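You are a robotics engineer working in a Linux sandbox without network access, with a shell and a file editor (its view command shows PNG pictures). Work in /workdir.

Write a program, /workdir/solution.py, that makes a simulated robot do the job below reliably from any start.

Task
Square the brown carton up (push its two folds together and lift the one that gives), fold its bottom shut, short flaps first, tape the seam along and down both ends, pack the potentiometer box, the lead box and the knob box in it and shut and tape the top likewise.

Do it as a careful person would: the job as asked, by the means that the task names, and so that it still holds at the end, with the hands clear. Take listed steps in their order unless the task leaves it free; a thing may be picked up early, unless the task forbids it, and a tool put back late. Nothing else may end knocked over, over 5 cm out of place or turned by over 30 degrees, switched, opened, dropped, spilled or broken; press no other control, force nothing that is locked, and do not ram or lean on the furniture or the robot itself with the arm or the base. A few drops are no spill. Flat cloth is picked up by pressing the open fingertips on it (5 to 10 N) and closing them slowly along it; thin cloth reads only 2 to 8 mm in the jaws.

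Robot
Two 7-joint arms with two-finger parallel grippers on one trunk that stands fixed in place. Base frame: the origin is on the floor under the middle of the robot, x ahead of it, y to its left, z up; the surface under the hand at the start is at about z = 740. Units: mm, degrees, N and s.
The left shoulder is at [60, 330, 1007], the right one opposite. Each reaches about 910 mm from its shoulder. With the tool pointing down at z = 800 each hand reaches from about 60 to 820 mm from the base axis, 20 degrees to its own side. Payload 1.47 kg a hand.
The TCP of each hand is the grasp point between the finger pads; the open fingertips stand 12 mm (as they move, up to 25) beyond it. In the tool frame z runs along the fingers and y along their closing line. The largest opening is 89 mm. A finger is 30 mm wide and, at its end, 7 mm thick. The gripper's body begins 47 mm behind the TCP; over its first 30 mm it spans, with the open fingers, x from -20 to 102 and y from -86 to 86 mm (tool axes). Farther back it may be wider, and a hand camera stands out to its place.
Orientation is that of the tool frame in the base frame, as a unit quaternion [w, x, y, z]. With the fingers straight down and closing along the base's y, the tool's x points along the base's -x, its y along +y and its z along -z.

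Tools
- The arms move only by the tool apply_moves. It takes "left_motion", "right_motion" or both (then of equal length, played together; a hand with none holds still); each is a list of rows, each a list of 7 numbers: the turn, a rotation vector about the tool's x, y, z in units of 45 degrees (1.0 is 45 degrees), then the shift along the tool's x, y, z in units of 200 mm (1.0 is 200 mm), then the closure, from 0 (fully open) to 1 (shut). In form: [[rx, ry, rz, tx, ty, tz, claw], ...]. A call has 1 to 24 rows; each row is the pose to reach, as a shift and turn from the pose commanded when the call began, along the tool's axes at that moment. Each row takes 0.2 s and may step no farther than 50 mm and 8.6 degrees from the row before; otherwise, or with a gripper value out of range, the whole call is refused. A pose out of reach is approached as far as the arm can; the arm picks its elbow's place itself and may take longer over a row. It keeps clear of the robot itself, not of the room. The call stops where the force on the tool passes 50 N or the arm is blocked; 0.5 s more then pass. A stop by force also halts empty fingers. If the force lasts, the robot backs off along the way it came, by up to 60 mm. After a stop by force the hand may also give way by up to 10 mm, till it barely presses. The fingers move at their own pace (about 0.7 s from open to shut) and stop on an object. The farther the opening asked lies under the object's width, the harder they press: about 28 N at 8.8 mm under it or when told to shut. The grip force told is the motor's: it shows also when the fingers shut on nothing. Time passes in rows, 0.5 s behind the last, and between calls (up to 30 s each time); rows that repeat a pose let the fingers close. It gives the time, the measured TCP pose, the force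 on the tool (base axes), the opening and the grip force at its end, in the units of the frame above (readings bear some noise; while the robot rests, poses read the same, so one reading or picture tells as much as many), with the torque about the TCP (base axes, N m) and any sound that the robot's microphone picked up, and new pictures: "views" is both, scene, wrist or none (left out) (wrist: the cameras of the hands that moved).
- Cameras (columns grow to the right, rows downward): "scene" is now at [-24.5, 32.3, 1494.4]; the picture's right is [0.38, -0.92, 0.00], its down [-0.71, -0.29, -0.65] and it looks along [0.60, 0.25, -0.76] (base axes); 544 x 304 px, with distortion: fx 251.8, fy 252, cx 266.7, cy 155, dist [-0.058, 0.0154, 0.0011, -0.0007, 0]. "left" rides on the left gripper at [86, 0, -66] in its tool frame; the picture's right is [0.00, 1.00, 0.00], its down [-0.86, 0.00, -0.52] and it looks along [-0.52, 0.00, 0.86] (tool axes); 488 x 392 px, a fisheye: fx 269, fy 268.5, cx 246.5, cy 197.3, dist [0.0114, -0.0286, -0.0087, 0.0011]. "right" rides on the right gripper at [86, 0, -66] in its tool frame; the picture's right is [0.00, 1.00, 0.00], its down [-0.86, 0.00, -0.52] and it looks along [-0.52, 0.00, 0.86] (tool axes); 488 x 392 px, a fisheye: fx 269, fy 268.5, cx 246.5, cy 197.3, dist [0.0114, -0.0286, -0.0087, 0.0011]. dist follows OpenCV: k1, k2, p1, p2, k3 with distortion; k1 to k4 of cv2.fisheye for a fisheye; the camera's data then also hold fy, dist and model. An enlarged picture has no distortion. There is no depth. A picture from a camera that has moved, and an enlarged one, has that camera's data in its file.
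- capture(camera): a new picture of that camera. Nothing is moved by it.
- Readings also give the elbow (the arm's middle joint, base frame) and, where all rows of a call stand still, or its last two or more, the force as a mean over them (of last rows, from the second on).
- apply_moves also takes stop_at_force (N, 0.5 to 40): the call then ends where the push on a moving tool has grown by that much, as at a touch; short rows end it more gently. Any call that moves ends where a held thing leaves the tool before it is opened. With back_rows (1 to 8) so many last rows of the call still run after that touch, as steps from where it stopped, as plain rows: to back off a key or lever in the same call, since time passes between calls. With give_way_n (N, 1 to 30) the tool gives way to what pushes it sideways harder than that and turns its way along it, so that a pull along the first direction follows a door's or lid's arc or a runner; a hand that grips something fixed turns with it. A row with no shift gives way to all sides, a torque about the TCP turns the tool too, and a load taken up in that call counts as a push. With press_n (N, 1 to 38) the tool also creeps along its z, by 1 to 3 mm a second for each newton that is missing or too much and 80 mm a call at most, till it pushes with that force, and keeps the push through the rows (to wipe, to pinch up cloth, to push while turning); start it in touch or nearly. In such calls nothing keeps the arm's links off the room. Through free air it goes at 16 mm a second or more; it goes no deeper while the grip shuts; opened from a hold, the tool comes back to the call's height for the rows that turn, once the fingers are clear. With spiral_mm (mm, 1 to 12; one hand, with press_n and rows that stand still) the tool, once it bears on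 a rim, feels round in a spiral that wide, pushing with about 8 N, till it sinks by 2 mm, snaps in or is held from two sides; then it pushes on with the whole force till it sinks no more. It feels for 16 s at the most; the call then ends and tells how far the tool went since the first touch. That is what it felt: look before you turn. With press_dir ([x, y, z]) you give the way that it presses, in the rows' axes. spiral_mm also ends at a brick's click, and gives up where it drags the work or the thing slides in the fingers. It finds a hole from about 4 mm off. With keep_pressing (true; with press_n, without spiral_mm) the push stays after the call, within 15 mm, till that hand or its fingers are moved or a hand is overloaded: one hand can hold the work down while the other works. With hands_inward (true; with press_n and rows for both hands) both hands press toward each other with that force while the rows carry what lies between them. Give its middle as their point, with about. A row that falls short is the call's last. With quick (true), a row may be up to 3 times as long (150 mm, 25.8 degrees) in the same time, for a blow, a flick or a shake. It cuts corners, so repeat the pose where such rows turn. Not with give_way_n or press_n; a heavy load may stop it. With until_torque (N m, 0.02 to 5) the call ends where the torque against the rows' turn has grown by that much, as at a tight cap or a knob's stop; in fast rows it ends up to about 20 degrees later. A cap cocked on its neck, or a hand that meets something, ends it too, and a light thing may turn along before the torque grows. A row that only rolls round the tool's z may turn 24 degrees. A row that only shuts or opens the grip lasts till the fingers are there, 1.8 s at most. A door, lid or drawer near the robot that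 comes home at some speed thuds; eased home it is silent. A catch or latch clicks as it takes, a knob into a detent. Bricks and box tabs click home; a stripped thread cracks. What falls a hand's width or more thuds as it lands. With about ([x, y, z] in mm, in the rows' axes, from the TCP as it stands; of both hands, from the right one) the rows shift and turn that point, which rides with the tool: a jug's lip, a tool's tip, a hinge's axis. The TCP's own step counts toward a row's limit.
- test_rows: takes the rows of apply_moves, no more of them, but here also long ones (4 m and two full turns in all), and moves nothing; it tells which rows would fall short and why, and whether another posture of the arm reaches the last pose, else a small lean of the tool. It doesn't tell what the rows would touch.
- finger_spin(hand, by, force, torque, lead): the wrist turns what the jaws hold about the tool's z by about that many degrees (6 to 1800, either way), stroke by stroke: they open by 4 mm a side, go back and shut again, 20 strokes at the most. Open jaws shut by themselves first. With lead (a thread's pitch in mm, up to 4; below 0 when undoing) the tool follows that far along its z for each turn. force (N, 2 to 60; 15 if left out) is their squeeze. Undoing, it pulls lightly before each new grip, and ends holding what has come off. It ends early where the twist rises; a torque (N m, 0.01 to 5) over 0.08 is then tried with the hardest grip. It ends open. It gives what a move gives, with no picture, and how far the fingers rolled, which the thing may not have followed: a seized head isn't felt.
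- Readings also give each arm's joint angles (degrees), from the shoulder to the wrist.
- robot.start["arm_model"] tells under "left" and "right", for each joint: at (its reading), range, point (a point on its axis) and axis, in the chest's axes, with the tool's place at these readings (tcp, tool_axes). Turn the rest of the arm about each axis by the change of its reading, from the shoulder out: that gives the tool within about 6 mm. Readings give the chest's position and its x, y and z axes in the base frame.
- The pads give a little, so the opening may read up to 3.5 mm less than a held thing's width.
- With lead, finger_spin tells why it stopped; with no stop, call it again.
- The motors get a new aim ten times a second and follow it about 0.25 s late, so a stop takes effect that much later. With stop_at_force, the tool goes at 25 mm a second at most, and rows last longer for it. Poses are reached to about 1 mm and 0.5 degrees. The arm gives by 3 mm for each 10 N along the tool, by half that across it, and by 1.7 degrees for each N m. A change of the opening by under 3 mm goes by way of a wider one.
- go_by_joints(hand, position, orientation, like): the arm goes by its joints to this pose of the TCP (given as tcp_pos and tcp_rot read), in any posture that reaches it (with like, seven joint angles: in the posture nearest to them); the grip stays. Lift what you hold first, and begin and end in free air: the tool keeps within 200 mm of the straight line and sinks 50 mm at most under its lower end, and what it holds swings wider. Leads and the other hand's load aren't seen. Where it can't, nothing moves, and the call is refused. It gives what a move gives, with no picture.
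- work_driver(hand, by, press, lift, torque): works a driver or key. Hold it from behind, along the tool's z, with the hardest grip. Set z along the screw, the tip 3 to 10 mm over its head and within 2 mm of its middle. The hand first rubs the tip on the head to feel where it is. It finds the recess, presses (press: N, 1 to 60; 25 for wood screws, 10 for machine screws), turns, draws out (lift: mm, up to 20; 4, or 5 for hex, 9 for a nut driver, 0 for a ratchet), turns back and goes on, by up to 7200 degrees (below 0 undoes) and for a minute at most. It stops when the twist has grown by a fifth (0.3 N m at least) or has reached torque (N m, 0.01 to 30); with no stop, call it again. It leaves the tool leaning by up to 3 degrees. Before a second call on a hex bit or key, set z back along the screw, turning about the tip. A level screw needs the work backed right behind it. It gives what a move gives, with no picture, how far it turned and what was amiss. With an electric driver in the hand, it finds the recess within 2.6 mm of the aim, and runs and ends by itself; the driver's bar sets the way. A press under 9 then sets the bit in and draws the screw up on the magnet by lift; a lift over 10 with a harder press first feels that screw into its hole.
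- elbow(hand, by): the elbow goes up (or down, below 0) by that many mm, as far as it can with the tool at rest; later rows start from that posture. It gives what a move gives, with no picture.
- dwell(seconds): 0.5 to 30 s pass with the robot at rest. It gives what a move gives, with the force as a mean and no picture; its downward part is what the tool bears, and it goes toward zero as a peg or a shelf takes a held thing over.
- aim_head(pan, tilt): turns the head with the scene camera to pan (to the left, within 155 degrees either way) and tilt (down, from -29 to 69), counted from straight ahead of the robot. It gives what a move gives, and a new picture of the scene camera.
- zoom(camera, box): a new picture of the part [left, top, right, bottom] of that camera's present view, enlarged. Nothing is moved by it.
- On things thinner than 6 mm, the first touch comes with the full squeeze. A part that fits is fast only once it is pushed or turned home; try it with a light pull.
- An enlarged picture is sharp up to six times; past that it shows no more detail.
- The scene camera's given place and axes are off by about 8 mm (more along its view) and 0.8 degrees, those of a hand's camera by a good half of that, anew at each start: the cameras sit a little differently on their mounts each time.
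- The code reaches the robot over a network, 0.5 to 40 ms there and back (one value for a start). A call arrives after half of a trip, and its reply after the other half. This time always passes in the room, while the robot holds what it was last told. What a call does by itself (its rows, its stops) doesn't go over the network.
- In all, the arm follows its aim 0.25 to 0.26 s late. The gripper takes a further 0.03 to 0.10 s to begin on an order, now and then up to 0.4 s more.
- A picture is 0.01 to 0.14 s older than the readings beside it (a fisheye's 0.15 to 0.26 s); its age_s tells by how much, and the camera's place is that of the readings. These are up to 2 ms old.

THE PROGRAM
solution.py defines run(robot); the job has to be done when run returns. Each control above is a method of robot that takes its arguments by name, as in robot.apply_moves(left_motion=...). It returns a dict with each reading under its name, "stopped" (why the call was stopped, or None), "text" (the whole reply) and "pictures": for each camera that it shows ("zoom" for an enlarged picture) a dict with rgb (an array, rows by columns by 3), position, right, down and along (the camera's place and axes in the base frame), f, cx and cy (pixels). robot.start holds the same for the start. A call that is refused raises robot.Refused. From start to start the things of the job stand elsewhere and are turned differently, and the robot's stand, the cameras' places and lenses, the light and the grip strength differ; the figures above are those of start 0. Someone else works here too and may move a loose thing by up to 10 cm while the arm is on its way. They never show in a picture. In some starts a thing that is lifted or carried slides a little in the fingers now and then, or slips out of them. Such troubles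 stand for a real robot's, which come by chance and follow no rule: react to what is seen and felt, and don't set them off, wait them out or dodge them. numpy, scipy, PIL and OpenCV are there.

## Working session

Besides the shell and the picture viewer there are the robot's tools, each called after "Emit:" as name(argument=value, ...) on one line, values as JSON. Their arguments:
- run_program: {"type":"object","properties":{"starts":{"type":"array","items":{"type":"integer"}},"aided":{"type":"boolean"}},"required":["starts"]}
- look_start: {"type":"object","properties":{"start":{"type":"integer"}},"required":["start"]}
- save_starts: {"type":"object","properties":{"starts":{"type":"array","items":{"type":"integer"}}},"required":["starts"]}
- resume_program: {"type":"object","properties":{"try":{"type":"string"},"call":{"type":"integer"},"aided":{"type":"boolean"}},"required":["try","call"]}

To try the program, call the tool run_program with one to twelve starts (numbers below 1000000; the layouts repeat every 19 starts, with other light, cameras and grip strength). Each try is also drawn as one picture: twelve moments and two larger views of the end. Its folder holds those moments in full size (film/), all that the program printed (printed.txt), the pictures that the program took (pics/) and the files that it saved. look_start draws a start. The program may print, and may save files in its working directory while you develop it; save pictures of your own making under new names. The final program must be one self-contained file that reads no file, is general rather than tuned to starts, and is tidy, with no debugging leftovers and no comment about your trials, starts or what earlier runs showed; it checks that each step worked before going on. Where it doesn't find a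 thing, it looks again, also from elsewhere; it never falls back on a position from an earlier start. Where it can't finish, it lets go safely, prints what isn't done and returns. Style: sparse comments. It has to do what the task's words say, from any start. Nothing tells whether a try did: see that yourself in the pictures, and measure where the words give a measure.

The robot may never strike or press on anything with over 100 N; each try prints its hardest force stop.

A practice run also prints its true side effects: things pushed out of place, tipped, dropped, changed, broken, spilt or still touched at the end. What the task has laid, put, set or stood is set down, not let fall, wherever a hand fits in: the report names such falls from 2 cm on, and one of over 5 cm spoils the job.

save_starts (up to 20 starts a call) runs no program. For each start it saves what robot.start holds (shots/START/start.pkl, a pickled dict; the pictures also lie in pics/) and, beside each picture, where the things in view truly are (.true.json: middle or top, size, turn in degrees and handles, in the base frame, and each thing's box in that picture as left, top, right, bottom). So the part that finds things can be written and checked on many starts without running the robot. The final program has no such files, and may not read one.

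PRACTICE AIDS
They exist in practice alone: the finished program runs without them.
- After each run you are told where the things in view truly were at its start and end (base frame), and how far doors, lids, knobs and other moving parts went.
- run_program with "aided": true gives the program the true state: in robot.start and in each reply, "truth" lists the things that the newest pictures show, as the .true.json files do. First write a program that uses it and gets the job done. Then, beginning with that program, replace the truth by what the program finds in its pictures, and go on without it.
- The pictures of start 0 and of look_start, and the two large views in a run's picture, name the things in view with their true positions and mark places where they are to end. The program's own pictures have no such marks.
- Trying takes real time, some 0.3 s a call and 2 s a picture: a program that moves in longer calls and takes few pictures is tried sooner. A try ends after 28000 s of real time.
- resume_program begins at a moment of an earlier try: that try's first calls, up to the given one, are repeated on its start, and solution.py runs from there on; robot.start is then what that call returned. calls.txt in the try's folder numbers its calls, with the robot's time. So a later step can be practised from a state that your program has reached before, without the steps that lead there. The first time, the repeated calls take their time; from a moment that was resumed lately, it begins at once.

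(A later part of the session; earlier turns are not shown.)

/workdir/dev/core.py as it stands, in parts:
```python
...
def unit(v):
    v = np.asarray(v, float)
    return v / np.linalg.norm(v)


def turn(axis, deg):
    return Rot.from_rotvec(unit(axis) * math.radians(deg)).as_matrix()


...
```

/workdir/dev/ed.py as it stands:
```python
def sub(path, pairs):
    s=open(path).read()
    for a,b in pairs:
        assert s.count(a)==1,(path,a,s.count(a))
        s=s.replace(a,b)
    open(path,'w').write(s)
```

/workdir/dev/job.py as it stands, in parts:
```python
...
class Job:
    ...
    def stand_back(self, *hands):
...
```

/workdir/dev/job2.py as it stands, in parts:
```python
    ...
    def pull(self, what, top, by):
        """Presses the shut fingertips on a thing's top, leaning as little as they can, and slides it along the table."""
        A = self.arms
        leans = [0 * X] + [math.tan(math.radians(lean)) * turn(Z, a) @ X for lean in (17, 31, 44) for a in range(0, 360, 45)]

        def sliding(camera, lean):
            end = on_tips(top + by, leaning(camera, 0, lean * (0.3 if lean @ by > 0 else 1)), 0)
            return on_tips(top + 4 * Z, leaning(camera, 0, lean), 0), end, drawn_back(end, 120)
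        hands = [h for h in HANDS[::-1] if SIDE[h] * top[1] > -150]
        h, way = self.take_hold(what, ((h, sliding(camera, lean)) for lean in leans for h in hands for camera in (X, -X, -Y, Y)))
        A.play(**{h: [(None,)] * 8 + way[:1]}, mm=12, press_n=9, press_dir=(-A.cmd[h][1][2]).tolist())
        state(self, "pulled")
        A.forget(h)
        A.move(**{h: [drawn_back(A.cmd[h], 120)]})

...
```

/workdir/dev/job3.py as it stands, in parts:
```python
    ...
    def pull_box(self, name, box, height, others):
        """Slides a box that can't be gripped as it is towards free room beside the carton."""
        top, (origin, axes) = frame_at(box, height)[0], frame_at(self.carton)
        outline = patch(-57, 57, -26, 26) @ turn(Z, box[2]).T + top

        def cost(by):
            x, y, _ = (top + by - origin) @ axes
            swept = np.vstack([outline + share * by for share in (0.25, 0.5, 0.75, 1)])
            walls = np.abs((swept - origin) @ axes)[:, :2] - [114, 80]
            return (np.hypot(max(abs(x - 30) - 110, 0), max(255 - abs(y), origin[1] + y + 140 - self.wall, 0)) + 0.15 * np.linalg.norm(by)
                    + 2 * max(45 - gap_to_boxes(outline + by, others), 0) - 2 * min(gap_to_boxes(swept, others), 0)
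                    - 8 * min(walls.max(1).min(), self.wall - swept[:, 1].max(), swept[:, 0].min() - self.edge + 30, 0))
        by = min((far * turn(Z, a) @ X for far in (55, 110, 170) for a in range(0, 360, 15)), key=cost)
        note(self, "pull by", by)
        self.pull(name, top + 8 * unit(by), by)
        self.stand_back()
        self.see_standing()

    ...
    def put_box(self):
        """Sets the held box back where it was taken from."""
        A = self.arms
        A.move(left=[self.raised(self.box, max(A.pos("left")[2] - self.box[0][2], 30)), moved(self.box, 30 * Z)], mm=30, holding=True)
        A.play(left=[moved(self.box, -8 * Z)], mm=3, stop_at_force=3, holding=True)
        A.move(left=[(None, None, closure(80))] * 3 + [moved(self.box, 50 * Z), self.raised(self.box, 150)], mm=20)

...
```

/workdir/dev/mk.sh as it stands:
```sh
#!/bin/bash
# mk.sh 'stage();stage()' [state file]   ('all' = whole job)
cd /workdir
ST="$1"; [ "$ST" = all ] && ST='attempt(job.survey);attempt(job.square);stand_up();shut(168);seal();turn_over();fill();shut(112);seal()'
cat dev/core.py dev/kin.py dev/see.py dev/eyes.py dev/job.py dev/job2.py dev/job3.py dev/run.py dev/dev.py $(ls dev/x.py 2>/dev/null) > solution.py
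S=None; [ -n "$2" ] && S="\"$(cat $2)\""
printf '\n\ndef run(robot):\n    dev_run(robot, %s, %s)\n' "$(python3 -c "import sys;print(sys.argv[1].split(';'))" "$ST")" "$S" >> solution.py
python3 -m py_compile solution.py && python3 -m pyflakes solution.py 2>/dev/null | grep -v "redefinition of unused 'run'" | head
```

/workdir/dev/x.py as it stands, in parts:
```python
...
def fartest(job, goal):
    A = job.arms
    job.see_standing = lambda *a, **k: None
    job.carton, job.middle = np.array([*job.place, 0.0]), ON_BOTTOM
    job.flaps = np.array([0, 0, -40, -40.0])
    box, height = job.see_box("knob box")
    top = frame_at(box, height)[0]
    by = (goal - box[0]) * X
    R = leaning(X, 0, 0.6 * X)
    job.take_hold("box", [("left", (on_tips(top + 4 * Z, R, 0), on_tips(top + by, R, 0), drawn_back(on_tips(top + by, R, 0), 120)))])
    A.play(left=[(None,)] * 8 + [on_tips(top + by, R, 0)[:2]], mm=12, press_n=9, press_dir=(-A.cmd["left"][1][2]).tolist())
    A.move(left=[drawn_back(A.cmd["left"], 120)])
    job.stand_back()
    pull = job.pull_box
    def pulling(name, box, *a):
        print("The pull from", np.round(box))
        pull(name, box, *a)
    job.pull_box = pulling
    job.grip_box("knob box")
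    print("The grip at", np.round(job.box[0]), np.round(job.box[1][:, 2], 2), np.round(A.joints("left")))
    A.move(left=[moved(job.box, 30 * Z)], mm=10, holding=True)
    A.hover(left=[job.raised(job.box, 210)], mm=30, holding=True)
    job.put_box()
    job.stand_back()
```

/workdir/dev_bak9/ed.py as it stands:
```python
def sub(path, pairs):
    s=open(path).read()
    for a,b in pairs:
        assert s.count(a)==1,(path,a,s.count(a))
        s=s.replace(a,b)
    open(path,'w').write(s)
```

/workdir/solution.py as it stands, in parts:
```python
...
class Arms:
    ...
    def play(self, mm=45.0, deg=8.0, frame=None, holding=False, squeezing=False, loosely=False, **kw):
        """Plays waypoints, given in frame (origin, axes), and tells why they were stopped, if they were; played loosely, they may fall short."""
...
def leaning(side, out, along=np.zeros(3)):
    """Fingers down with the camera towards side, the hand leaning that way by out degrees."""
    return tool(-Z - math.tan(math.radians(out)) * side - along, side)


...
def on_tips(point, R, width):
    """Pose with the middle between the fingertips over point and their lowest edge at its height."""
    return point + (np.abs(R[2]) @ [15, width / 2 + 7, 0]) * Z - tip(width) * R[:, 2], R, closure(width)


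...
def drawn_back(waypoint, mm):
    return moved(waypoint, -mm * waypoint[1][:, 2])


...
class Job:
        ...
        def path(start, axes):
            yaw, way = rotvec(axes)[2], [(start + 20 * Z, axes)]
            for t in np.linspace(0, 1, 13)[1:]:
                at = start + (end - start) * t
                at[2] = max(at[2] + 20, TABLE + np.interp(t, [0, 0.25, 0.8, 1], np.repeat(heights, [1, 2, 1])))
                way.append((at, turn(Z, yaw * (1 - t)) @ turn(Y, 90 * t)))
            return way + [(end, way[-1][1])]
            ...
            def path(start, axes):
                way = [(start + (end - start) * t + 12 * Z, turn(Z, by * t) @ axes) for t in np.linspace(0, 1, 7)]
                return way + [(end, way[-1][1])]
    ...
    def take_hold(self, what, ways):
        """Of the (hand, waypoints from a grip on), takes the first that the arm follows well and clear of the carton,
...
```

Emit:
run_program(starts=[18,12,0,10], aided=true)

```text
start 18: the program ran to its end; ended at 31 s after 32 calls; force stops 0; side effects: none; picture: runs/085_start18/film.png
truly, at the start (base frame, mm): brown carton middle [576.0, 62.0, 742.0], turned -87.0 degrees; potentiometer box middle [616.0, 397.0, 760.0], turned 94.0 degrees; brown carton inside top [531.0, 60.0, 818.0], turned -87.0 degrees; lead box middle [715.0, 262.0, 760.0], turned 34.0 degrees; knob box middle [782.0, 390.0, 760.0], turned -137.0 degrees; brown carton back bottom flap middle [494.0, -92.0, 751.0], turned to 0.0 degrees (shut 90.0, open 0.0); brown carton front bottom flap middle [487.0, 57.0, 742.0], turned to 0.0 degrees (shut 90.0, open 0.0); brown carton back wall middle [583.0, -88.0, 751.0], turned to 178.0 degrees (shut 90.0, open 0.0); brown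 carton left bottom flap middle [489.0, 93.0, 748.0], turned to 0.0 degrees (shut 90.0, open 0.0); brown carton left wall middle [574.0, 97.0, 748.0], turned to 2.0 degrees (shut 90.0, open 0.0); brown carton back top flap middle [672.0, -83.0, 751.0], turned to 0.0 degrees (shut 90.0, open 0.0); brown carton front top flap middle [664.0, 66.0, 742.0], turned to 0.0 degrees (shut 90.0, open 0.0); brown carton left top flap middle [659.0, 101.0, 748.0], turned to 0.0 degrees (shut 90.0, open 0.0)
truly, at the end (base frame, mm): brown carton middle [576.0, 62.0, 742.0], turned -87.0 degrees; potentiometer box middle [616.0, 397.0, 760.0], turned 94.0 degrees; brown carton inside top [531.0, 60.0, 818.0], turned -87.0 degrees; lead box middle [715.0, 262.0, 760.0], turned 34.0 degrees; knob box middle [782.0, 390.0, 760.0], turned -137.0 degrees
truly, parts that move: brown carton back bottom flap turns from 90 (shut) to 0 (open) degrees: 0 at the start, 0 to 0 on the way, 0 at the end; brown carton front bottom flap turns from 90 (shut) to 0 (open) degrees: 0 at the start, 0 to 0 on the way, 0 at the end; brown carton back wall turns from 90 (shut) to 0 (open) degrees: 178 at the start, 178 to 178 on the way, 178 at the end; brown carton left bottom flap turns from 90 (shut) to 0 (open) degrees: 0 at the start, 0 to 0 on the way, 0 at the end; brown carton left wall turns from 90 (shut) to 0 (open) degrees: 2 at the start, 2 to 2 on the way, 2 at the end; brown carton back top flap turns from 90 (shut) to 0 (open) degrees: 0 at the start, 0 to 0 on the way, 0 at the end; brown carton front top flap turns from 90 (shut) to 0 (open) degrees: 0 at the start, 0 to 0 on the way, 0 at the end; brown carton left top flap turns from 90 (shut) to 0 (open) degrees: 0 at the start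, 0 to 0 on the way, 0 at the end
FAILED ['File "solution.py", line 1829, in dev_run', 'File "<string>", line 1, in <module>', 'File "solution.py", line 2011, in fartest', 'File "solut

start 12: the program ran to its end; ended at 33 s after 32 calls; force stops 0; side effects: none; picture: runs/085_start12/film.png
truly, at the start (base frame, mm): brown carton middle [571.0, 145.0, 742.0], turned -91.0 degrees; potentiometer box middle [525.0, 340.0, 760.0], turned -23.0 degrees; brown carton inside top [526.0, 146.0, 818.0], turned -91.0 degrees; lead box middle [640.0, 471.0, 760.0], turned -4.0 degrees; knob box middle [768.0, 386.0, 760.0], turned -93.0 degrees; brown carton back bottom flap middle [480.0, -3.0, 751.0], turned to 0.0 degrees (shut 90.0, open 0.0); brown carton back wall middle [569.0, -5.0, 751.0], turned to 178.0 degrees (shut 90.0, open 0.0); brown carton back top flap middle [657.0, -6.0, 751.0], turned to 0.0 degrees (shut 90.0, open 0.0); brown carton front bottom flap middle [482.0, 147.0, 742.0], turned to 0.0 degrees (shut 90.0, open 0.0); brown carton left bottom flap middle [487.0, 182.0, 748.0], turned to 0.0 degrees (shut 90.0, open 0.0); brown carton left wall middle [571.0, 180.0, 748.0], turned to 2.0 degrees (shut 90.0, open 0.0); brown carton front top flap middle [660.0, 144.0, 742.0], turned to 0.0 degrees (shut 90.0, open 0.0); brown carton left top flap middle [656.0, 179.0, 748.0], turned to 0.0 degrees (shut 90.0, open 0.0); red tape gun middle [537.0, -296.0, 769.0], turned 36.0 degrees; carton leaflet middle [878.0, 49.0, 873.0], turned -97.0 degrees
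truly, at the end (base frame, mm): brown carton middle [571.0, 145.0, 742.0], turned -91.0 degrees; potentiometer box middle [525.0, 340.0, 760.0], turned -23.0 degrees; brown carton inside top [526.0, 146.0, 818.0], turned -91.0 degrees; lead box middle [640.0, 471.0, 760.0], turned -4.0 degrees; knob box middle [768.0, 386.0, 760.0], turned -93.0 degrees
truly, parts that move: brown carton back bottom flap turns from 90 (shut) to 0 (open) degrees: 0 at the start, 0 to 0 on the way, 0 at the end; brown carton back wall turns from 90 (shut) to 0 (open) degrees: 178 at the start, 178 to 178 on the way, 178 at the end; brown carton back top flap turns from 90 (shut) to 0 (open) degrees: 0 at the start, 0 to 0 on the way, 0 at the end; brown carton front bottom flap turns from 90 (shut) to 0 (open) degrees: 0 at the start, 0 to 0 on the way, 0 at the end; brown carton left bottom flap turns from 90 (shut) to 0 (open) degrees: 0 at the start, 0 to 0 on the way, 0 at the end; brown carton left wall turns from 90 (shut) to 0 (open) degrees: 2 at the start, 2 to 2 on the way, 2 at the end; brown carton front top flap turns from 90 (shut) to 0 (open) degrees: 0 at the start, 0 to 0 on the way, 0 at the end; brown carton left top flap turns from 90 (shut) to 0 (open) degrees: 0 at the start, 0 to 0 on the way, 0 at the end
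FAILED ['File "solution.py", line 1829, in dev_run', 'File "<string>", line 1, in <module>', 'File "solution.py", line 2011, in fartest', 'File "solut

start 0: the program ran to its end; ended at 34 s after 32 calls; force stops 0; side effects: none; picture: runs/085_start0/film.png
truly, at the start (base frame, mm): brown carton middle [515.0, 99.0, 742.0], turned -76.0 degrees; potentiometer box middle [518.0, 340.0, 760.0], turned -14.0 degrees; brown carton inside top [472.0, 89.0, 818.0], turned -76.0 degrees; lead box middle [495.0, 498.0, 760.0], turned 79.0 degrees; knob box middle [719.0, 398.0, 760.0], turned -140.0 degrees; brown carton back bottom flap middle [464.0, -67.0, 751.0], turned to 0.0 degrees (shut 90.0, open 0.0); brown carton back wall middle [551.0, -47.0, 751.0], turned to 178.0 degrees (shut 90.0, open 0.0); brown carton front bottom flap middle [429.0, 78.0, 742.0], turned to 0.0 degrees (shut 90.0, open 0.0); brown carton left bottom flap middle [425.0, 113.0, 748.0], turned to 0.0 degrees (shut 90.0, open 0.0); brown carton left wall middle [507.0, 133.0, 748.0], turned to 2.0 degrees (shut 90.0, open 0.0); brown carton back top flap middle [637.0, -26.0, 751.0], turned to 0.0 degrees (shut 90.0, open 0.0); brown carton front top flap middle [602.0, 120.0, 742.0], turned to 0.0 degrees (shut 90.0, open 0.0); red tape gun middle [521.0, -255.0, 769.0], turned 25.0 degrees; brown carton left top flap middle [590.0, 153.0, 748.0], turned to 0.0 degrees (shut 90.0, open 0.0); carton leaflet middle [835.0, -7.0, 873.0], turned -97.0 degrees
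truly, at the end (base frame, mm): brown carton middle [515.0, 99.0, 742.0], turned -76.0 degrees; potentiometer box middle [518.0, 340.0, 760.0], turned -14.0 degrees; brown carton inside top [472.0, 89.0, 818.0], turned -76.0 degrees; lead box middle [495.0, 498.0, 760.0], turned 79.0 degrees; knob box middle [719.0, 398.0, 760.0], turned -140.0 degrees
truly, parts that move: brown carton back bottom flap turns from 90 (shut) to 0 (open) degrees: 0 at the start, 0 to 0 on the way, 0 at the end; brown carton back wall turns from 90 (shut) to 0 (open) degrees: 178 at the start, 178 to 178 on the way, 178 at the end; brown carton front bottom flap turns from 90 (shut) to 0 (open) degrees: 0 at the start, 0 to 0 on the way, 0 at the end; brown carton left bottom flap turns from 90 (shut) to 0 (open) degrees: 0 at the start, 0 to 0 on the way, 0 at the end; brown carton left wall turns from 90 (shut) to 0 (open) degrees: 2 at the start, 2 to 2 on the way, 2 at the end; brown carton back top flap turns from 90 (shut) to 0 (open) degrees: 0 at the start, 0 to 0 on the way, 0 at the end; brown carton front top flap turns from 90 (shut) to 0 (open) degrees: 0 at the start, 0 to 0 on the way, 0 at the end; brown carton left top flap turns from 90 (shut) to 0 (open) degrees: 0 at the start, 0 to 0 on the way, 0 at the end
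FAILED ['File "solution.py", line 1829, in dev_run', 'File "<string>", line 1, in <module>', 'File "solution.py", line 2011, in fartest', 'File "solut

start 10: the program ran to its end; ended at 34 s after 32 calls; force stops 0; side effects: none; picture: runs/085_start10/film.png
truly, at the start (base frame, mm): brown carton middle [618.0, 37.0, 742.0], turned -90.0 degrees; potentiometer box middle [498.0, 227.0, 760.0], turned -33.0 degrees; brown carton inside top [573.0, 37.0, 818.0], turned -90.0 degrees; lead box middle [629.0, 357.0, 760.0], turned -179.0 degrees; knob box middle [728.0, 223.0, 760.0], turned -123.0 degrees; brown carton back bottom flap middle [529.0, -112.0, 751.0], turned to 0.0 degrees (shut 90.0, open 0.0); brown carton back wall middle [618.0, -112.0, 751.0], turned to 178.0 degrees (shut 90.0, open 0.0); brown carton front bottom flap middle [529.0, 37.0, 742.0], turned to 0.0 degrees (shut 90.0, open 0.0); brown carton left bottom flap middle [533.0, 73.0, 748.0], turned to 0.0 degrees (shut 90.0, open 0.0); brown carton left wall middle [618.0, 73.0, 748.0], turned to 2.0 degrees (shut 90.0, open 0.0); brown carton back top flap middle [707.0, -112.0, 751.0], turned to 0.0 degrees (shut 90.0, open 0.0); brown carton front top flap middle [707.0, 37.0, 742.0], turned to 0.0 degrees (shut 90.0, open 0.0); brown carton left top flap middle [703.0, 73.0, 748.0], turned to 0.0 degrees (shut 90.0, open 0.0); red tape gun middle [647.0, -374.0, 769.0], turned 10.0 degrees
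truly, at the end (base frame, mm): brown carton middle [618.0, 37.0, 742.0], turned -90.0 degrees; potentiometer box middle [498.0, 227.0, 760.0], turned -33.0 degrees; brown carton inside top [573.0, 37.0, 818.0], turned -90.0 degrees; lead box middle [629.0, 357.0, 760.0], turned -179.0 degrees; knob box middle [728.0, 223.0, 760.0], turned -123.0 degrees
truly, parts that move: brown carton back bottom flap turns from 90 (shut) to 0 (open) degrees: 0 at the start, 0 to 0 on the way, 0 at the end; brown carton back wall turns from 90 (shut) to 0 (open) degrees: 178 at the start, 178 to 178 on the way, 178 at the end; brown carton front bottom flap turns from 90 (shut) to 0 (open) degrees: 0 at the start, 0 to 0 on the way, 0 at the end; brown carton left bottom flap turns from 90 (shut) to 0 (open) degrees: 0 at the start, 0 to 0 on the way, 0 at the end; brown carton left wall turns from 90 (shut) to 0 (open) degrees: 2 at the start, 2 to 2 on the way, 2 at the end; brown carton back top flap turns from 90 (shut) to 0 (open) degrees: 0 at the start, 0 to 0 on the way, 0 at the end; brown carton front top flap turns from 90 (shut) to 0 (open) degrees: 0 at the start, 0 to 0 on the way, 0 at the end; brown carton left top flap turns from 90 (shut) to 0 (open) degrees: 0 at the start, 0 to 0 on the way, 0 at the end
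FAILED ['File "solution.py", line 1829, in dev_run', 'File "<string>", line 1, in <module>', 'File "solution.py", line 2011, in fartest', 'File "solut
```

```bash
cd /workdir && tail -4 runs/085_start18/log.txt | cut -c1-500; grep -n "^def leaning" -A8 solution.py; python3 - <<'E'
import sys; sys.path.insert(0,'dev')
from ed import sub
sub('dev/x.py',[('''    R = leaning(X, 0, 0.6 * X)
    job.take_hold("box", [("left", (on_tips(top + 4 * Z, R, 0), on_tips(top + by, R, 0), drawn_back(on_tips(top + by, R, 0), 120)))])
    A.play(left=[(None,)] * 8 + [on_tips(top + by, R, 0)[:2]], mm=12, press_n=9, press_dir=(-A.cmd["left"][1][2]).tolist())
''','''    _, way = job.take_hold("box", [("left", (on_tips(top + 4 * Z, R, 0), on_tips(top + by, R, 0), drawn_back(on_tips(top + by, R, 0), 120)))
                                   for l in (-0.6, -0.9) for c in (X, -X, -Y, Y) for R in [leaning(c, 0, l * X)]])
    A.play(left=[(None,)] * 8 + way[:1], mm=12, press_n=9, press_dir=(-A.cmd["left"][1][2]).tolist())
''')])
E
dev/mk.sh 'attempt(job.survey);fartest(job,875)'
```

```text
knob box [779.8, 387.8, 42.8, 40.0] true [782.0, 390.0, 760.0] -137.0  [0.86]
FAILED ['File "solution.py", line 1829, in dev_run', 'File "<string>", line 1, in <module>', 'File "solution.py", line 2011, in fartest', 'File "solution.py", line 1243, in take_hold'] <run_path>.Failed: the box lies out of reach
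  failed t=30 l e[0, 0, 0] F[-0.1, 0.1, -0.6] w89 r e[0, 1, 0] F[0.7, -0.2, -1.1] w89
[ 126.6   15.9 -131.6   84.2   12.3  105.7   87.4] [ 12.5  -8.6  -3.3  83.7  -0.4 105.   99.2]
689:def leaning(side, out, along=np.zeros(3)):
690-    """Fingers down with the camera towards side, the hand leaning that way by out degrees."""
691-    return tool(-Z - math.tan(math.radians(out)) * side - along, side)
692-
693-
694-def on_flap(hinge, n, angle, r, R, off=0.0):
695-    """Pose of a shut hand whose tip bears, from the side n, on a flap that is folded away by angle."""
696-    a = math.radians(angle)
697-    e, m = math.cos(a) * Z - math.sin(a) * n, math.sin(a) * Z + math.cos(a) * n
```

Emit:
run_program(starts=[18,12], aided=true)

```text
start 18: the program ran to its end; ended at 127 s after 69 calls; force stops 0; side effects: none; picture: runs/086_start18/film.png
truly, at the start (base frame, mm): brown carton middle [576.0, 62.0, 742.0], turned -87.0 degrees; potentiometer box middle [616.0, 397.0, 760.0], turned 94.0 degrees; brown carton inside top [531.0, 60.0, 818.0], turned -87.0 degrees; lead box middle [715.0, 262.0, 760.0], turned 34.0 degrees; knob box middle [782.0, 390.0, 760.0], turned -137.0 degrees; brown carton back bottom flap middle [494.0, -92.0, 751.0], turned to 0.0 degrees (shut 90.0, open 0.0); brown carton front bottom flap middle [487.0, 57.0, 742.0], turned to 0.0 degrees (shut 90.0, open 0.0); brown carton back wall middle [583.0, -88.0, 751.0], turned to 178.0 degrees (shut 90.0, open 0.0); brown carton left bottom flap middle [489.0, 93.0, 748.0], turned to 0.0 degrees (shut 90.0, open 0.0); brown carton left wall middle [574.0, 97.0, 748.0], turned to 2.0 degrees (shut 90.0, open 0.0); brown carton back top flap middle [672.0, -83.0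, 751.0], turned to 0.0 degrees (shut 90.0, open 0.0); brown carton front top flap middle [664.0, 66.0, 742.0], turned to 0.0 degrees (shut 90.0, open 0.0); brown carton left top flap middle [659.0, 101.0, 748.0], turned to 0.0 degrees (shut 90.0, open 0.0)
truly, at the end (base frame, mm): potentiometer box middle [616.0, 397.0, 760.0], turned 94.0 degrees; brown carton inside top [532.0, 55.0, 818.0], turned -89.0 degrees; lead box middle [670.0, 229.0, 760.0], turned 63.0 degrees; knob box middle [709.0, 348.0, 760.0], turned -142.0 degrees
truly, parts that move: brown carton back bottom flap turns from 90 (shut) to 0 (open) degrees: 0 at the start, 0 to 0 on the way, 0 at the end; brown carton front bottom flap turns from 90 (shut) to 0 (open) degrees: 0 at the start, 0 to 0 on the way, 0 at the end; brown carton back wall turns from 90 (shut) to 0 (open) degrees: 178 at the start, 178 to 178 on the way, 178 at the end; brown carton left bottom flap turns from 90 (shut) to 0 (open) degrees: 0 at the start, 0 to 0 on the way, 0 at the end; brown carton left wall turns from 90 (shut) to 0 (open) degrees: 2 at the start, 2 to 2 on the way, 2 at the end; brown carton back top flap turns from 90 (shut) to 0 (open) degrees: 0 at the start, 0 to 0 on the way, 0 at the end; brown carton front top flap turns from 90 (shut) to 0 (open) degrees: 0 at the start, 0 to 0 on the way, 0 at the end; brown carton left top flap turns from 90 (shut) to 0 (open) degrees: 0 at the start, 0 to 0 on the way, 0 at the end
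The pull from [864. 388.  38.]
The grip at [698. 339. 782.] [ 0.14  0.11 -0.98] [ 42.  56. -53.  92.  48.  49.  13.]
FAILED ['File "solution.py", line 1830, in dev_run', 'File "solution.py", line 1823, in save'] AttributeError: Can't get local object 'fartest.<locals

start 12: the program ran to its end; ended at 355 s after 106 calls; force stops 0; side effects: none; picture: runs/086_start12/film.png
truly, at the start (base frame, mm): brown carton middle [571.0, 145.0, 742.0], turned -91.0 degrees; potentiometer box middle [525.0, 340.0, 760.0], turned -23.0 degrees; brown carton inside top [526.0, 146.0, 818.0], turned -91.0 degrees; lead box middle [640.0, 471.0, 760.0], turned -4.0 degrees; knob box middle [768.0, 386.0, 760.0], turned -93.0 degrees; brown carton back bottom flap middle [480.0, -3.0, 751.0], turned to 0.0 degrees (shut 90.0, open 0.0); brown carton back wall middle [569.0, -5.0, 751.0], turned to 178.0 degrees (shut 90.0, open 0.0); brown carton back top flap middle [657.0, -6.0, 751.0], turned to 0.0 degrees (shut 90.0, open 0.0); brown carton front bottom flap middle [482.0, 147.0, 742.0], turned to 0.0 degrees (shut 90.0, open 0.0); brown carton left bottom flap middle [487.0, 182.0, 748.0], turned to 0.0 degrees (shut 90.0, open 0.0); brown carton left wall middle [571.0, 180.0, 748.0], turned to 2.0 degrees (shut 90.0, open 0.0); brown carton front top flap middle [660.0, 144.0, 742.0], turned to 0.0 degrees (shut 90.0, open 0.0); brown carton left top flap middle [656.0, 179.0, 748.0], turned to 0.0 degrees (shut 90.0, open 0.0); red tape gun middle [537.0, -296.0, 769.0], turned 36.0 degrees; carton leaflet middle [878.0, 49.0, 873.0], turned -97.0 degrees
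truly, at the end (base frame, mm): potentiometer box middle [525.0, 340.0, 760.0], turned -23.0 degrees; brown carton inside top [526.0, 146.0, 818.0], turned -91.0 degrees; lead box middle [640.0, 471.0, 760.0], turned -4.0 degrees; knob box middle [874.0, 387.0, 760.0], turned -92.0 degrees
truly, parts that move: brown carton back bottom flap turns from 90 (shut) to 0 (open) degrees: 0 at the start, 0 to 0 on the way, 0 at the end; brown carton back wall turns from 90 (shut) to 0 (open) degrees: 178 at the start, 178 to 178 on the way, 178 at the end; brown carton back top flap turns from 90 (shut) to 0 (open) degrees: 0 at the start, 0 to 0 on the way, 0 at the end; brown carton front bottom flap turns from 90 (shut) to 0 (open) degrees: 0 at the start, 0 to 0 on the way, 0 at the end; brown carton left bottom flap turns from 90 (shut) to 0 (open) degrees: 0 at the start, 0 to 0 on the way, 0 at the end; brown carton left wall turns from 90 (shut) to 0 (open) degrees: 2 at the start, 2 to 2 on the way, 2 at the end; brown carton front top flap turns from 90 (shut) to 0 (open) degrees: 0 at the start, 0 to 0 on the way, 0 at the end; brown carton left top flap turns from 90 (shut) to 0 (open) degrees: 0 at the start, 0 to 0 on the way, 0 at the end
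The pull from [866. 385. -92.]
The pull from [867. 385. -92.]
The pull from [869. 386. -92.]
The pull from [869. 386. -92.]
The pull from [871. 386. -92.]
The pull from [874. 385. -92.]
FAILED ['File "solution.py", line 1829, in dev_run', 'File "<string>", line 1, in <module>', 'File "solution.py", line 2020, in fartest', 'File "solut
```

```bash
cd /workdir && for d in $(ls -d runs/*_start18 runs/*_start12 | sort | tail -2); do echo $d; sed -n '/fartest/,$p' $d/log.txt | cut -c1-200 | head -30; done
```

```text
runs/086_start12
== 1_fartest875: call 28 t=32
knob box [769.0, 384.1, -92.7, 40.4] true [768.0, 386.0, 760.0] -93.0  [0.90]
reach left [2.0, 5.1, 0.0, -8.6] [0.90]
  pinched t=42 l e[-1, 0, -2] F[0.1, 0.4, 0.4] w0 r e[0, 0, 0] F[-0.3, 0.1, -0.4] w89
knob box [865.7, 385.2, -91.7, 40.2] true [865.0, 387.0, 760.0] -92.0  [0.90]
box costs [866.1, 385.2, -91.7, 40.0, 740.8, 744.5] [0.90]
The pull from [866. 385. -92.]
pull by [-170.0, 0.0, 0.0] [0.90]
reach left [2.0, 5.2, -0.0, -8.6] [0.90]
  pinched t=92 l e[-1, 1, 0] F[0.5, -0.6, 0.3] w0 r e[0, 0, 0] F[0.1, 0.1, -0.2] w89
  pulled t=96 l e[0, 0, 0] F[3.4, -0.2, 6.1] w0 r e[0, 0, 0] F[-0.1, 0.8, 0.6] w89
knob box [867.0, 385.3, -91.6, 40.3] true [867.0, 387.0, 760.0] -92.0  [0.90]
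box costs [867.4, 385.4, -91.7, 40.0, 759.6, 763.3] [0.90]
The pull from [867. 385. -92.]
pull by [-170.0, 0.0, 0.0] [0.90]
reach left [2.0, 5.2, -0.0, -8.6] [0.90]
  pinched t=142 l e[-1, 0, -1] F[-1.3, 0.1, 0.2] w0 r e[0, 0, 0] F[0.0, 0.0, 0.0] w89
  pulled t=147 l e[0, 0, 0] F[3.1, -1.5, 7.0] w0 r e[0, 0, 0] F[-0.5, 0.2, 0.3] w89
knob box [868.5, 385.5, -91.7, 40.2] true [868.0, 387.0, 760.0] -92.0  [0.90]
box costs [868.7, 385.7, -91.7, 40.0, 797.0, 800.6] [0.90]
The pull from [869. 386. -92.]
pull by [-170.0, 0.0, 0.0] [0.90]
reach left [2.0, 5.2, -0.0, -8.6] [0.90]
  pinched t=192 l e[0, 0, 1] F[-0.7, -0.6, -0.2] w0 r e[0, 0, 0] F[0.1, 0.4, 0.1] w89
  pulled t=197 l e[0, 0, 0] F[3.7, -0.4, 6.1] w0 r e[0, 0, 0] F[0.1, -0.3, 0.5] w89
knob box [869.3, 385.6, -91.8, 40.3] true [869.0, 387.0, 760.0] -92.0  [0.90]
box costs [869.4, 385.8, -91.8, 40.0, 828.1, 831.7] [0.90]
The pull from [869. 386. -92.]
pull by [-170.0, 0.0, 0.0] [0.90]
reach left [2.0, 5.2, -0.0, -8.6] [0.90]
runs/086_start18
== 1_fartest875: call 28 t=30
knob box [780.1, 387.8, 42.8, 39.9] true [782.0, 390.0, 760.0] -137.0  [0.86]
reach left [2.0, 5.1, 0.0, -8.6] [0.86]
  pinched t=41 l e[1, -1, 2] F[0.2, -0.4, -0.3] w0 r e[0, 0, -1] F[0.1, -0.4, 0.0] w89
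knob box [863.9, 387.8, 37.7, 39.9] true [867.0, 390.0, 760.0] -142.0  [0.84]
box costs [863.8, 387.6, 37.8, 40.0, 1242.8, 1243.5] [0.84]
The pull from [864. 388.  38.]
pull by [-164.2, -44.0, 0.0] [0.84]
reach left [2.0, 5.2, -0.0, -8.6] [0.84]
  pinched t=80 l e[-1, -1, 1] F[-0.1, 1.2, -0.1] w0 r e[0, 0, -1] F[0.1, -0.6, 0.0] w89
  pulled t=85 l e[0, 0, 0] F[2.5, -0.1, 4.9] w0 r e[0, 0, -1] F[0.1, -0.3, 0.5] w89
knob box [705.5, 345.2, 38.1, 39.8] true [707.0, 347.0, 760.0] -142.0  [0.52]
box costs [705.4, 345.1, 38.2, 40.0, 43.8, 60.2] [0.54]
unmoved? left 0.37 [-1.2, 6.7, 0.1] [0.37]
  gripped t=112 l e[-1, -3, 0] F[-0.2, -1.3, 1.1] w51 r e[0, 0, -1] F[0.4, 0.5, -0.4] w89
The grip at [698. 339. 782.] [ 0.14  0.11 -0.98] [ 42.  56. -53.  92.  48.  49.  13.]
FAILED ['File "solution.py", line 1830, in dev_run', 'File "solution.py", line 1823, in save'] AttributeError: Can't get local object 'fartest.<locals>.<lambda>'
  failed t=127 l e[0, 0, 0] F[-0.6, -0.7, 0.4] w89 r e[0, 0, -1] F[-1.0, -0.7, -0.4] w89
[ 126.1   15.6 -130.8   83.8   12.   106.    87.5] [ 12.9  -8.8  -3.6  84.   -0.5 104.8  99.2]
```

```bash
cd /workdir; grep -n "^def on_tips" -A8 solution.py; grep -n "pinched\|pulled" dev/job2.py; sed -n '44,62p' runs/086_start12/calls.txt | tr '\n' ';'; ls runs/086_start12/film
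```

```text
709:def on_tips(point, R, width):
710-    """Pose with the middle between the fingertips over point and their lowest edge at its height."""
711-    return point + (np.abs(R[2]) @ [15, width / 2 + 7, 0]) * Z - tip(width) * R[:, 2], R, closure(width)
712-
713-
714-def box_grip(height):
715-    return np.array([-10, 0, height + 2.0]), leaning(X, -10)
716-
717-
146:                state(self, "pinched")
161:        state(self, "pulled")
219:        state(self, "right gun pinched")
44 87.7 s apply_moves;45 90.7 s apply_moves;46 91.6 s apply_moves;47 96.5 s apply_moves;48 97.8 s apply_moves;49 99.5 s apply_moves;50 102.2 s go_by_joints;51 102.2 s capture;52 102.3 s zoom;53 102.3 s zoom;54 135.3 s go_by_joints;55 137.8 s apply_moves;56 141.1 s apply_moves;57 142.0 s apply_moves;58 146.9 s apply_moves;59 148.2 s apply_moves;60 150.0 s apply_moves;61 152.7 s go_by_joints;62 152.7 s capture;00_0s.png
01_16s.png
02_28s.png
03_33s.png
04_46s.png
05_85s.png
06_102s.png
07_153s.png
08_203s.png
09_255s.png
10_305s.png
11_355s.png
```

View /workdir/runs/086_start12/film.png

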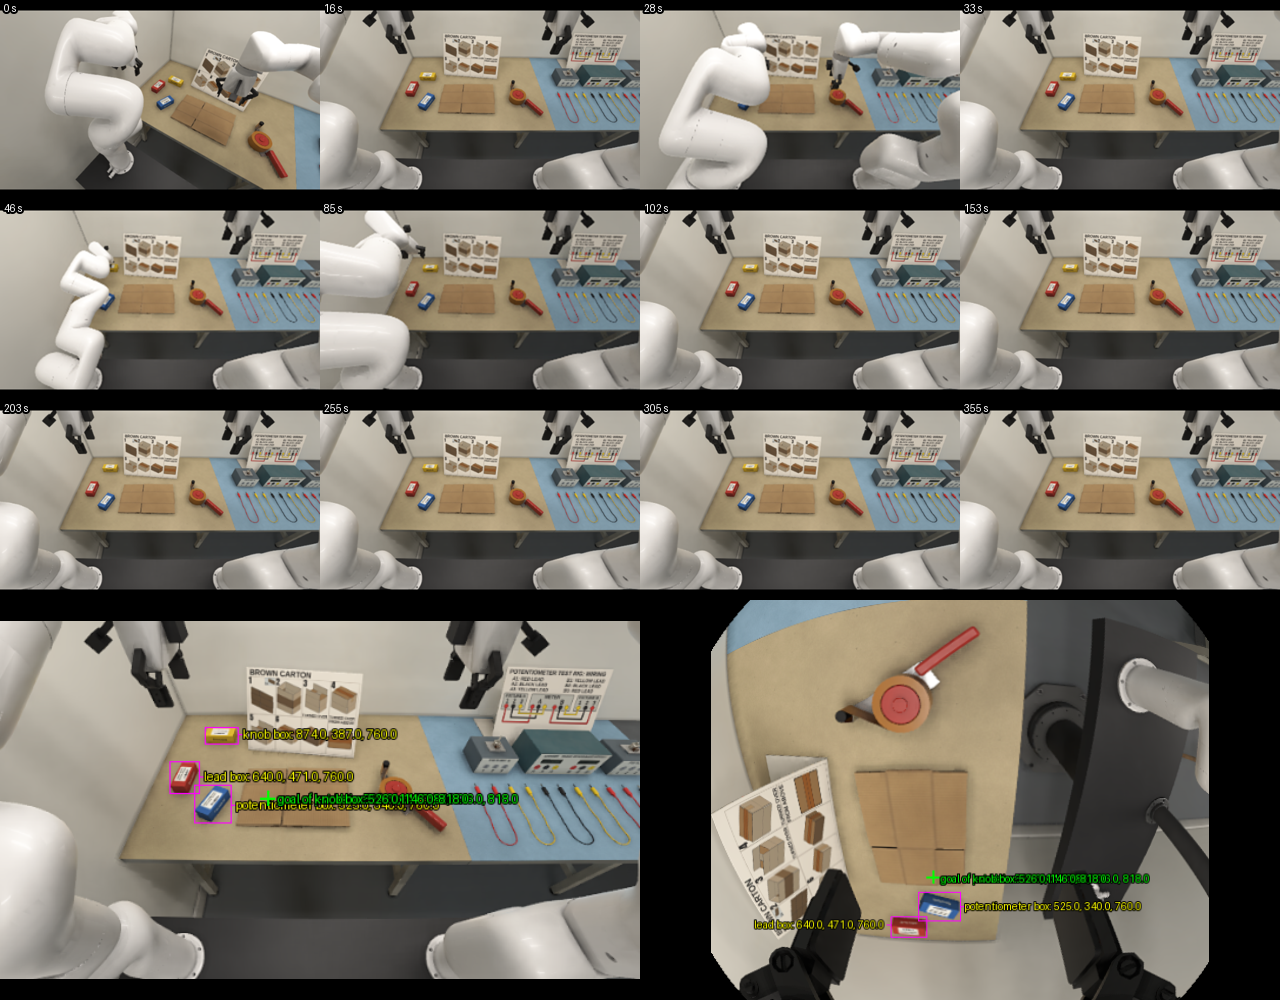

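```bash
cd /workdir && sed -n 149,163p dev/job2.py; grep -n "8 \* unit(by)" -B3 -A3 dev/job3.py; python3 - <<'E'
import sys; sys.path.insert(0,'dev')
from ed import sub
sub('dev/job2.py',[('''            end = on_tips(top + by, leaning(camera, 0, lean * (0.3 if lean @ by > 0 else 1)), 0)
            return on_tips(top + 4 * Z, leaning(camera, 0, lean), 0), end, drawn_back(end, 120)
''','''            R = leaning(camera, 0, lean)
            middle = top + R @ (np.sign(R[2].round(2)) * [15, 7, 0]) * [1, 1, 0]
            end = on_tips(middle + by, leaning(camera, 0, lean * (0.3 if lean @ by > 0 else 1)), 0)
            return on_tips(middle + 4 * Z, R, 0), end, drawn_back(end, 120)
'''),("Presses the shut fingertips on a thing's top,","Presses the shut fingertips' lowest edge on a thing's top,")])
sub('dev/job3.py',[('''        self.pull(name, top + 8 * unit(by), by)
''','''        # pressed ahead of its middle a box trails straight, but across its width it would rock
        across = (unit(by) @ turn(Z, box[2]) @ Y) ** 2 if height < 60 else 0
        self.pull(name, top + (8 - 16 * across) * unit(by), by)
''')])
sub('dev/x.py',[("    job.put_box()\n    job.stand_back()\n","    job.put_box()\n    job.stand_back()\n    del job.see_standing, job.pull_box\n")])
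E
dev/mk.sh 'attempt(job.survey);fartest(job,875)'
```

```text
    def pull(self, what, top, by):
        """Presses the shut fingertips on a thing's top, leaning as little as they can, and slides it along the table."""
        A = self.arms
        leans = [0 * X] + [math.tan(math.radians(lean)) * turn(Z, a) @ X for lean in (17, 31, 44) for a in range(0, 360, 45)]

        def sliding(camera, lean):
            end = on_tips(top + by, leaning(camera, 0, lean * (0.3 if lean @ by > 0 else 1)), 0)
            return on_tips(top + 4 * Z, leaning(camera, 0, lean), 0), end, drawn_back(end, 120)
        hands = [h for h in HANDS[::-1] if SIDE[h] * top[1] > -150]
        h, way = self.take_hold(what, ((h, sliding(camera, lean)) for lean in leans for h in hands for camera in (X, -X, -Y, Y)))
        A.play(**{h: [(None,)] * 8 + way[:1]}, mm=12, press_n=9, press_dir=(-A.cmd[h][1][2]).tolist())
        state(self, "pulled")
        A.forget(h)
        A.move(**{h: [drawn_back(A.cmd[h], 120)]})
88-                    - 8 * min(walls.max(1).min(), self.wall - swept[:, 1].max(), swept[:, 0].min() - self.edge + 30, 0))
89-        by = min((far * turn(Z, a) @ X for far in (55, 110, 170) for a in range(0, 360, 15)), key=cost)
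90-        note(self, "pull by", by)
91:        self.pull(name, top + 8 * unit(by), by)
92-        self.stand_back()
93-        self.see_standing()
94-
```

Emit:
run_program(starts=[12,0,18], aided=true)

```text
start 12: the program ran to its end; ended at 145 s after 68 calls; force stops 0; side effects: none; picture: runs/087_start12/film.png
truly, at the start (base frame, mm): brown carton middle [571.0, 145.0, 742.0], turned -91.0 degrees; potentiometer box middle [525.0, 340.0, 760.0], turned -23.0 degrees; brown carton inside top [526.0, 146.0, 818.0], turned -91.0 degrees; lead box middle [640.0, 471.0, 760.0], turned -4.0 degrees; knob box middle [768.0, 386.0, 760.0], turned -93.0 degrees; brown carton back bottom flap middle [480.0, -3.0, 751.0], turned to 0.0 degrees (shut 90.0, open 0.0); brown carton back wall middle [569.0, -5.0, 751.0], turned to 178.0 degrees (shut 90.0, open 0.0); brown carton back top flap middle [657.0, -6.0, 751.0], turned to 0.0 degrees (shut 90.0, open 0.0); brown carton front bottom flap middle [482.0, 147.0, 742.0], turned to 0.0 degrees (shut 90.0, open 0.0); brown carton left bottom flap middle [487.0, 182.0, 748.0], turned to 0.0 degrees (shut 90.0, open 0.0); brown carton left wall middle [571.0, 180.0, 748.0], turned to 2.0 degrees (shut 90.0, open 0.0); brown carton front top flap middle [660.0, 144.0, 742.0], turned to 0.0 degrees (shut 90.0, open 0.0); brown carton left top flap middle [656.0, 179.0, 748.0], turned to 0.0 degrees (shut 90.0, open 0.0); red tape gun middle [537.0, -296.0, 769.0], turned 36.0 degrees; carton leaflet middle [878.0, 49.0, 873.0], turned -97.0 degrees
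truly, at the end (base frame, mm): brown carton middle [571.0, 145.0, 742.0], turned -91.0 degrees; potentiometer box middle [525.0, 340.0, 760.0], turned -23.0 degrees; brown carton inside top [526.0, 146.0, 818.0], turned -91.0 degrees; lead box middle [619.0, 476.0, 760.0], turned -9.0 degrees; knob box middle [699.0, 388.0, 760.0], turned -91.0 degrees
truly, parts that move: brown carton back bottom flap turns from 90 (shut) to 0 (open) degrees: 0 at the start, 0 to 0 on the way, 0 at the end; brown carton back wall turns from 90 (shut) to 0 (open) degrees: 178 at the start, 178 to 178 on the way, 178 at the end; brown carton back top flap turns from 90 (shut) to 0 (open) degrees: 0 at the start, 0 to 0 on the way, 0 at the end; brown carton front bottom flap turns from 90 (shut) to 0 (open) degrees: 0 at the start, 0 to 0 on the way, 0 at the end; brown carton left bottom flap turns from 90 (shut) to 0 (open) degrees: 0 at the start, 0 to 0 on the way, 0 at the end; brown carton left wall turns from 90 (shut) to 0 (open) degrees: 2 at the start, 2 to 2 on the way, 2 at the end; brown carton front top flap turns from 90 (shut) to 0 (open) degrees: 0 at the start, 0 to 0 on the way, 0 at the end; brown carton left top flap turns from 90 (shut) to 0 (open) degrees: 0 at the start, 0 to 0 on the way, 0 at the end
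The pull from [863. 386. -90.]
The grip at [698. 377. 782.] [ 0.    0.17 -0.98] [ 25.  52. -36.  82.  22.  54.  76.]
== end: call 68 t=145

start 0: the program ran to its end; ended at 140 s after 68 calls; force stops 0; side effects: none; picture: runs/087_start0/film.png
truly, at the start (base frame, mm): brown carton middle [515.0, 99.0, 742.0], turned -76.0 degrees; potentiometer box middle [518.0, 340.0, 760.0], turned -14.0 degrees; brown carton inside top [472.0, 89.0, 818.0], turned -76.0 degrees; lead box middle [495.0, 498.0, 760.0], turned 79.0 degrees; knob box middle [719.0, 398.0, 760.0], turned -140.0 degrees; brown carton back bottom flap middle [464.0, -67.0, 751.0], turned to 0.0 degrees (shut 90.0, open 0.0); brown carton back wall middle [551.0, -47.0, 751.0], turned to 178.0 degrees (shut 90.0, open 0.0); brown carton front bottom flap middle [429.0, 78.0, 742.0], turned to 0.0 degrees (shut 90.0, open 0.0); brown carton left bottom flap middle [425.0, 113.0, 748.0], turned to 0.0 degrees (shut 90.0, open 0.0); brown carton left wall middle [507.0, 133.0, 748.0], turned to 2.0 degrees (shut 90.0, open 0.0); brown carton back top flap middle [637.0, -26.0, 751.0], turned to 0.0 degrees (shut 90.0, open 0.0); brown carton front top flap middle [602.0, 120.0, 742.0], turned to 0.0 degrees (shut 90.0, open 0.0); red tape gun middle [521.0, -255.0, 769.0], turned 25.0 degrees; brown carton left top flap middle [590.0, 153.0, 748.0], turned to 0.0 degrees (shut 90.0, open 0.0); carton leaflet middle [835.0, -7.0, 873.0], turned -97.0 degrees
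truly, at the end (base frame, mm): brown carton middle [515.0, 99.0, 742.0], turned -76.0 degrees; potentiometer box middle [518.0, 340.0, 760.0], turned -14.0 degrees; brown carton inside top [472.0, 89.0, 818.0], turned -76.0 degrees; lead box middle [495.0, 498.0, 760.0], turned 79.0 degrees; knob box middle [701.0, 396.0, 760.0], turned -141.0 degrees
truly, parts that move: brown carton back bottom flap turns from 90 (shut) to 0 (open) degrees: 0 at the start, 0 to 0 on the way, 0 at the end; brown carton back wall turns from 90 (shut) to 0 (open) degrees: 178 at the start, 178 to 178 on the way, 178 at the end; brown carton front bottom flap turns from 90 (shut) to 0 (open) degrees: 0 at the start, 0 to 0 on the way, 0 at the end; brown carton left bottom flap turns from 90 (shut) to 0 (open) degrees: 0 at the start, 0 to 0 on the way, 0 at the end; brown carton left wall turns from 90 (shut) to 0 (open) degrees: 2 at the start, 2 to 2 on the way, 2 at the end; brown carton back top flap turns from 90 (shut) to 0 (open) degrees: 0 at the start, 0 to 0 on the way, 0 at the end; brown carton front top flap turns from 90 (shut) to 0 (open) degrees: 0 at the start, 0 to 0 on the way, 0 at the end; brown carton left top flap turns from 90 (shut) to 0 (open) degrees: 0 at the start, 0 to 0 on the way, 0 at the end
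The pull from [862. 394.  39.]
The grip at [689. 390. 782.] [ 0.13  0.11 -0.98] [ 40.  58. -58.  92.  54.  52.   6.]
== end: call 68 t=140

start 18: the program ran to its end; ended at 128 s after 68 calls; force stops 0; side effects: none; picture: runs/087_start18/film.png
truly, at the start (base frame, mm): brown carton middle [576.0, 62.0, 742.0], turned -87.0 degrees; potentiometer box middle [616.0, 397.0, 760.0], turned 94.0 degrees; brown carton inside top [531.0, 60.0, 818.0], turned -87.0 degrees; lead box middle [715.0, 262.0, 760.0], turned 34.0 degrees; knob box middle [782.0, 390.0, 760.0], turned -137.0 degrees; brown carton back bottom flap middle [494.0, -92.0, 751.0], turned to 0.0 degrees (shut 90.0, open 0.0); brown carton front bottom flap middle [487.0, 57.0, 742.0], turned to 0.0 degrees (shut 90.0, open 0.0); brown carton back wall middle [583.0, -88.0, 751.0], turned to 178.0 degrees (shut 90.0, open 0.0); brown carton left bottom flap middle [489.0, 93.0, 748.0], turned to 0.0 degrees (shut 90.0, open 0.0); brown carton left wall middle [574.0, 97.0, 748.0], turned to 2.0 degrees (shut 90.0, open 0.0); brown carton back top flap middle [672.0, -83.0, 751.0], turned to 0.0 degrees (shut 90.0, open 0.0); brown carton front top flap middle [664.0, 66.0, 742.0], turned to 0.0 degrees (shut 90.0, open 0.0); brown carton left top flap middle [659.0, 101.0, 748.0], turned to 0.0 degrees (shut 90.0, open 0.0)
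truly, at the end (base frame, mm): potentiometer box middle [616.0, 397.0, 760.0], turned 94.0 degrees; brown carton inside top [532.0, 56.0, 818.0], turned -88.0 degrees; lead box middle [669.0, 230.0, 760.0], turned 62.0 degrees; knob box middle [709.0, 348.0, 760.0], turned -137.0 degrees
truly, parts that move: brown carton back bottom flap turns from 90 (shut) to 0 (open) degrees: 0 at the start, 0 to 0 on the way, 0 at the end; brown carton front bottom flap turns from 90 (shut) to 0 (open) degrees: 0 at the start, 0 to 0 on the way, 0 at the end; brown carton back wall turns from 90 (shut) to 0 (open) degrees: 178 at the start, 178 to 178 on the way, 178 at the end; brown carton left bottom flap turns from 90 (shut) to 0 (open) degrees: 0 at the start, 0 to 0 on the way, 0 at the end; brown carton left wall turns from 90 (shut) to 0 (open) degrees: 2 at the start, 2 to 2 on the way, 2 at the end; brown carton back top flap turns from 90 (shut) to 0 (open) degrees: 0 at the start, 0 to 0 on the way, 0 at the end; brown carton front top flap turns from 90 (shut) to 0 (open) degrees: 0 at the start, 0 to 0 on the way, 0 at the end; brown carton left top flap turns from 90 (shut) to 0 (open) degrees: 0 at the start, 0 to 0 on the way, 0 at the end
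The pull from [862. 386.  42.]
The grip at [696. 338. 782.] [ 0.13  0.12 -0.98] [ 42.  56. -53.  92.  46.  49.  18.]
== end: call 68 t=128
```

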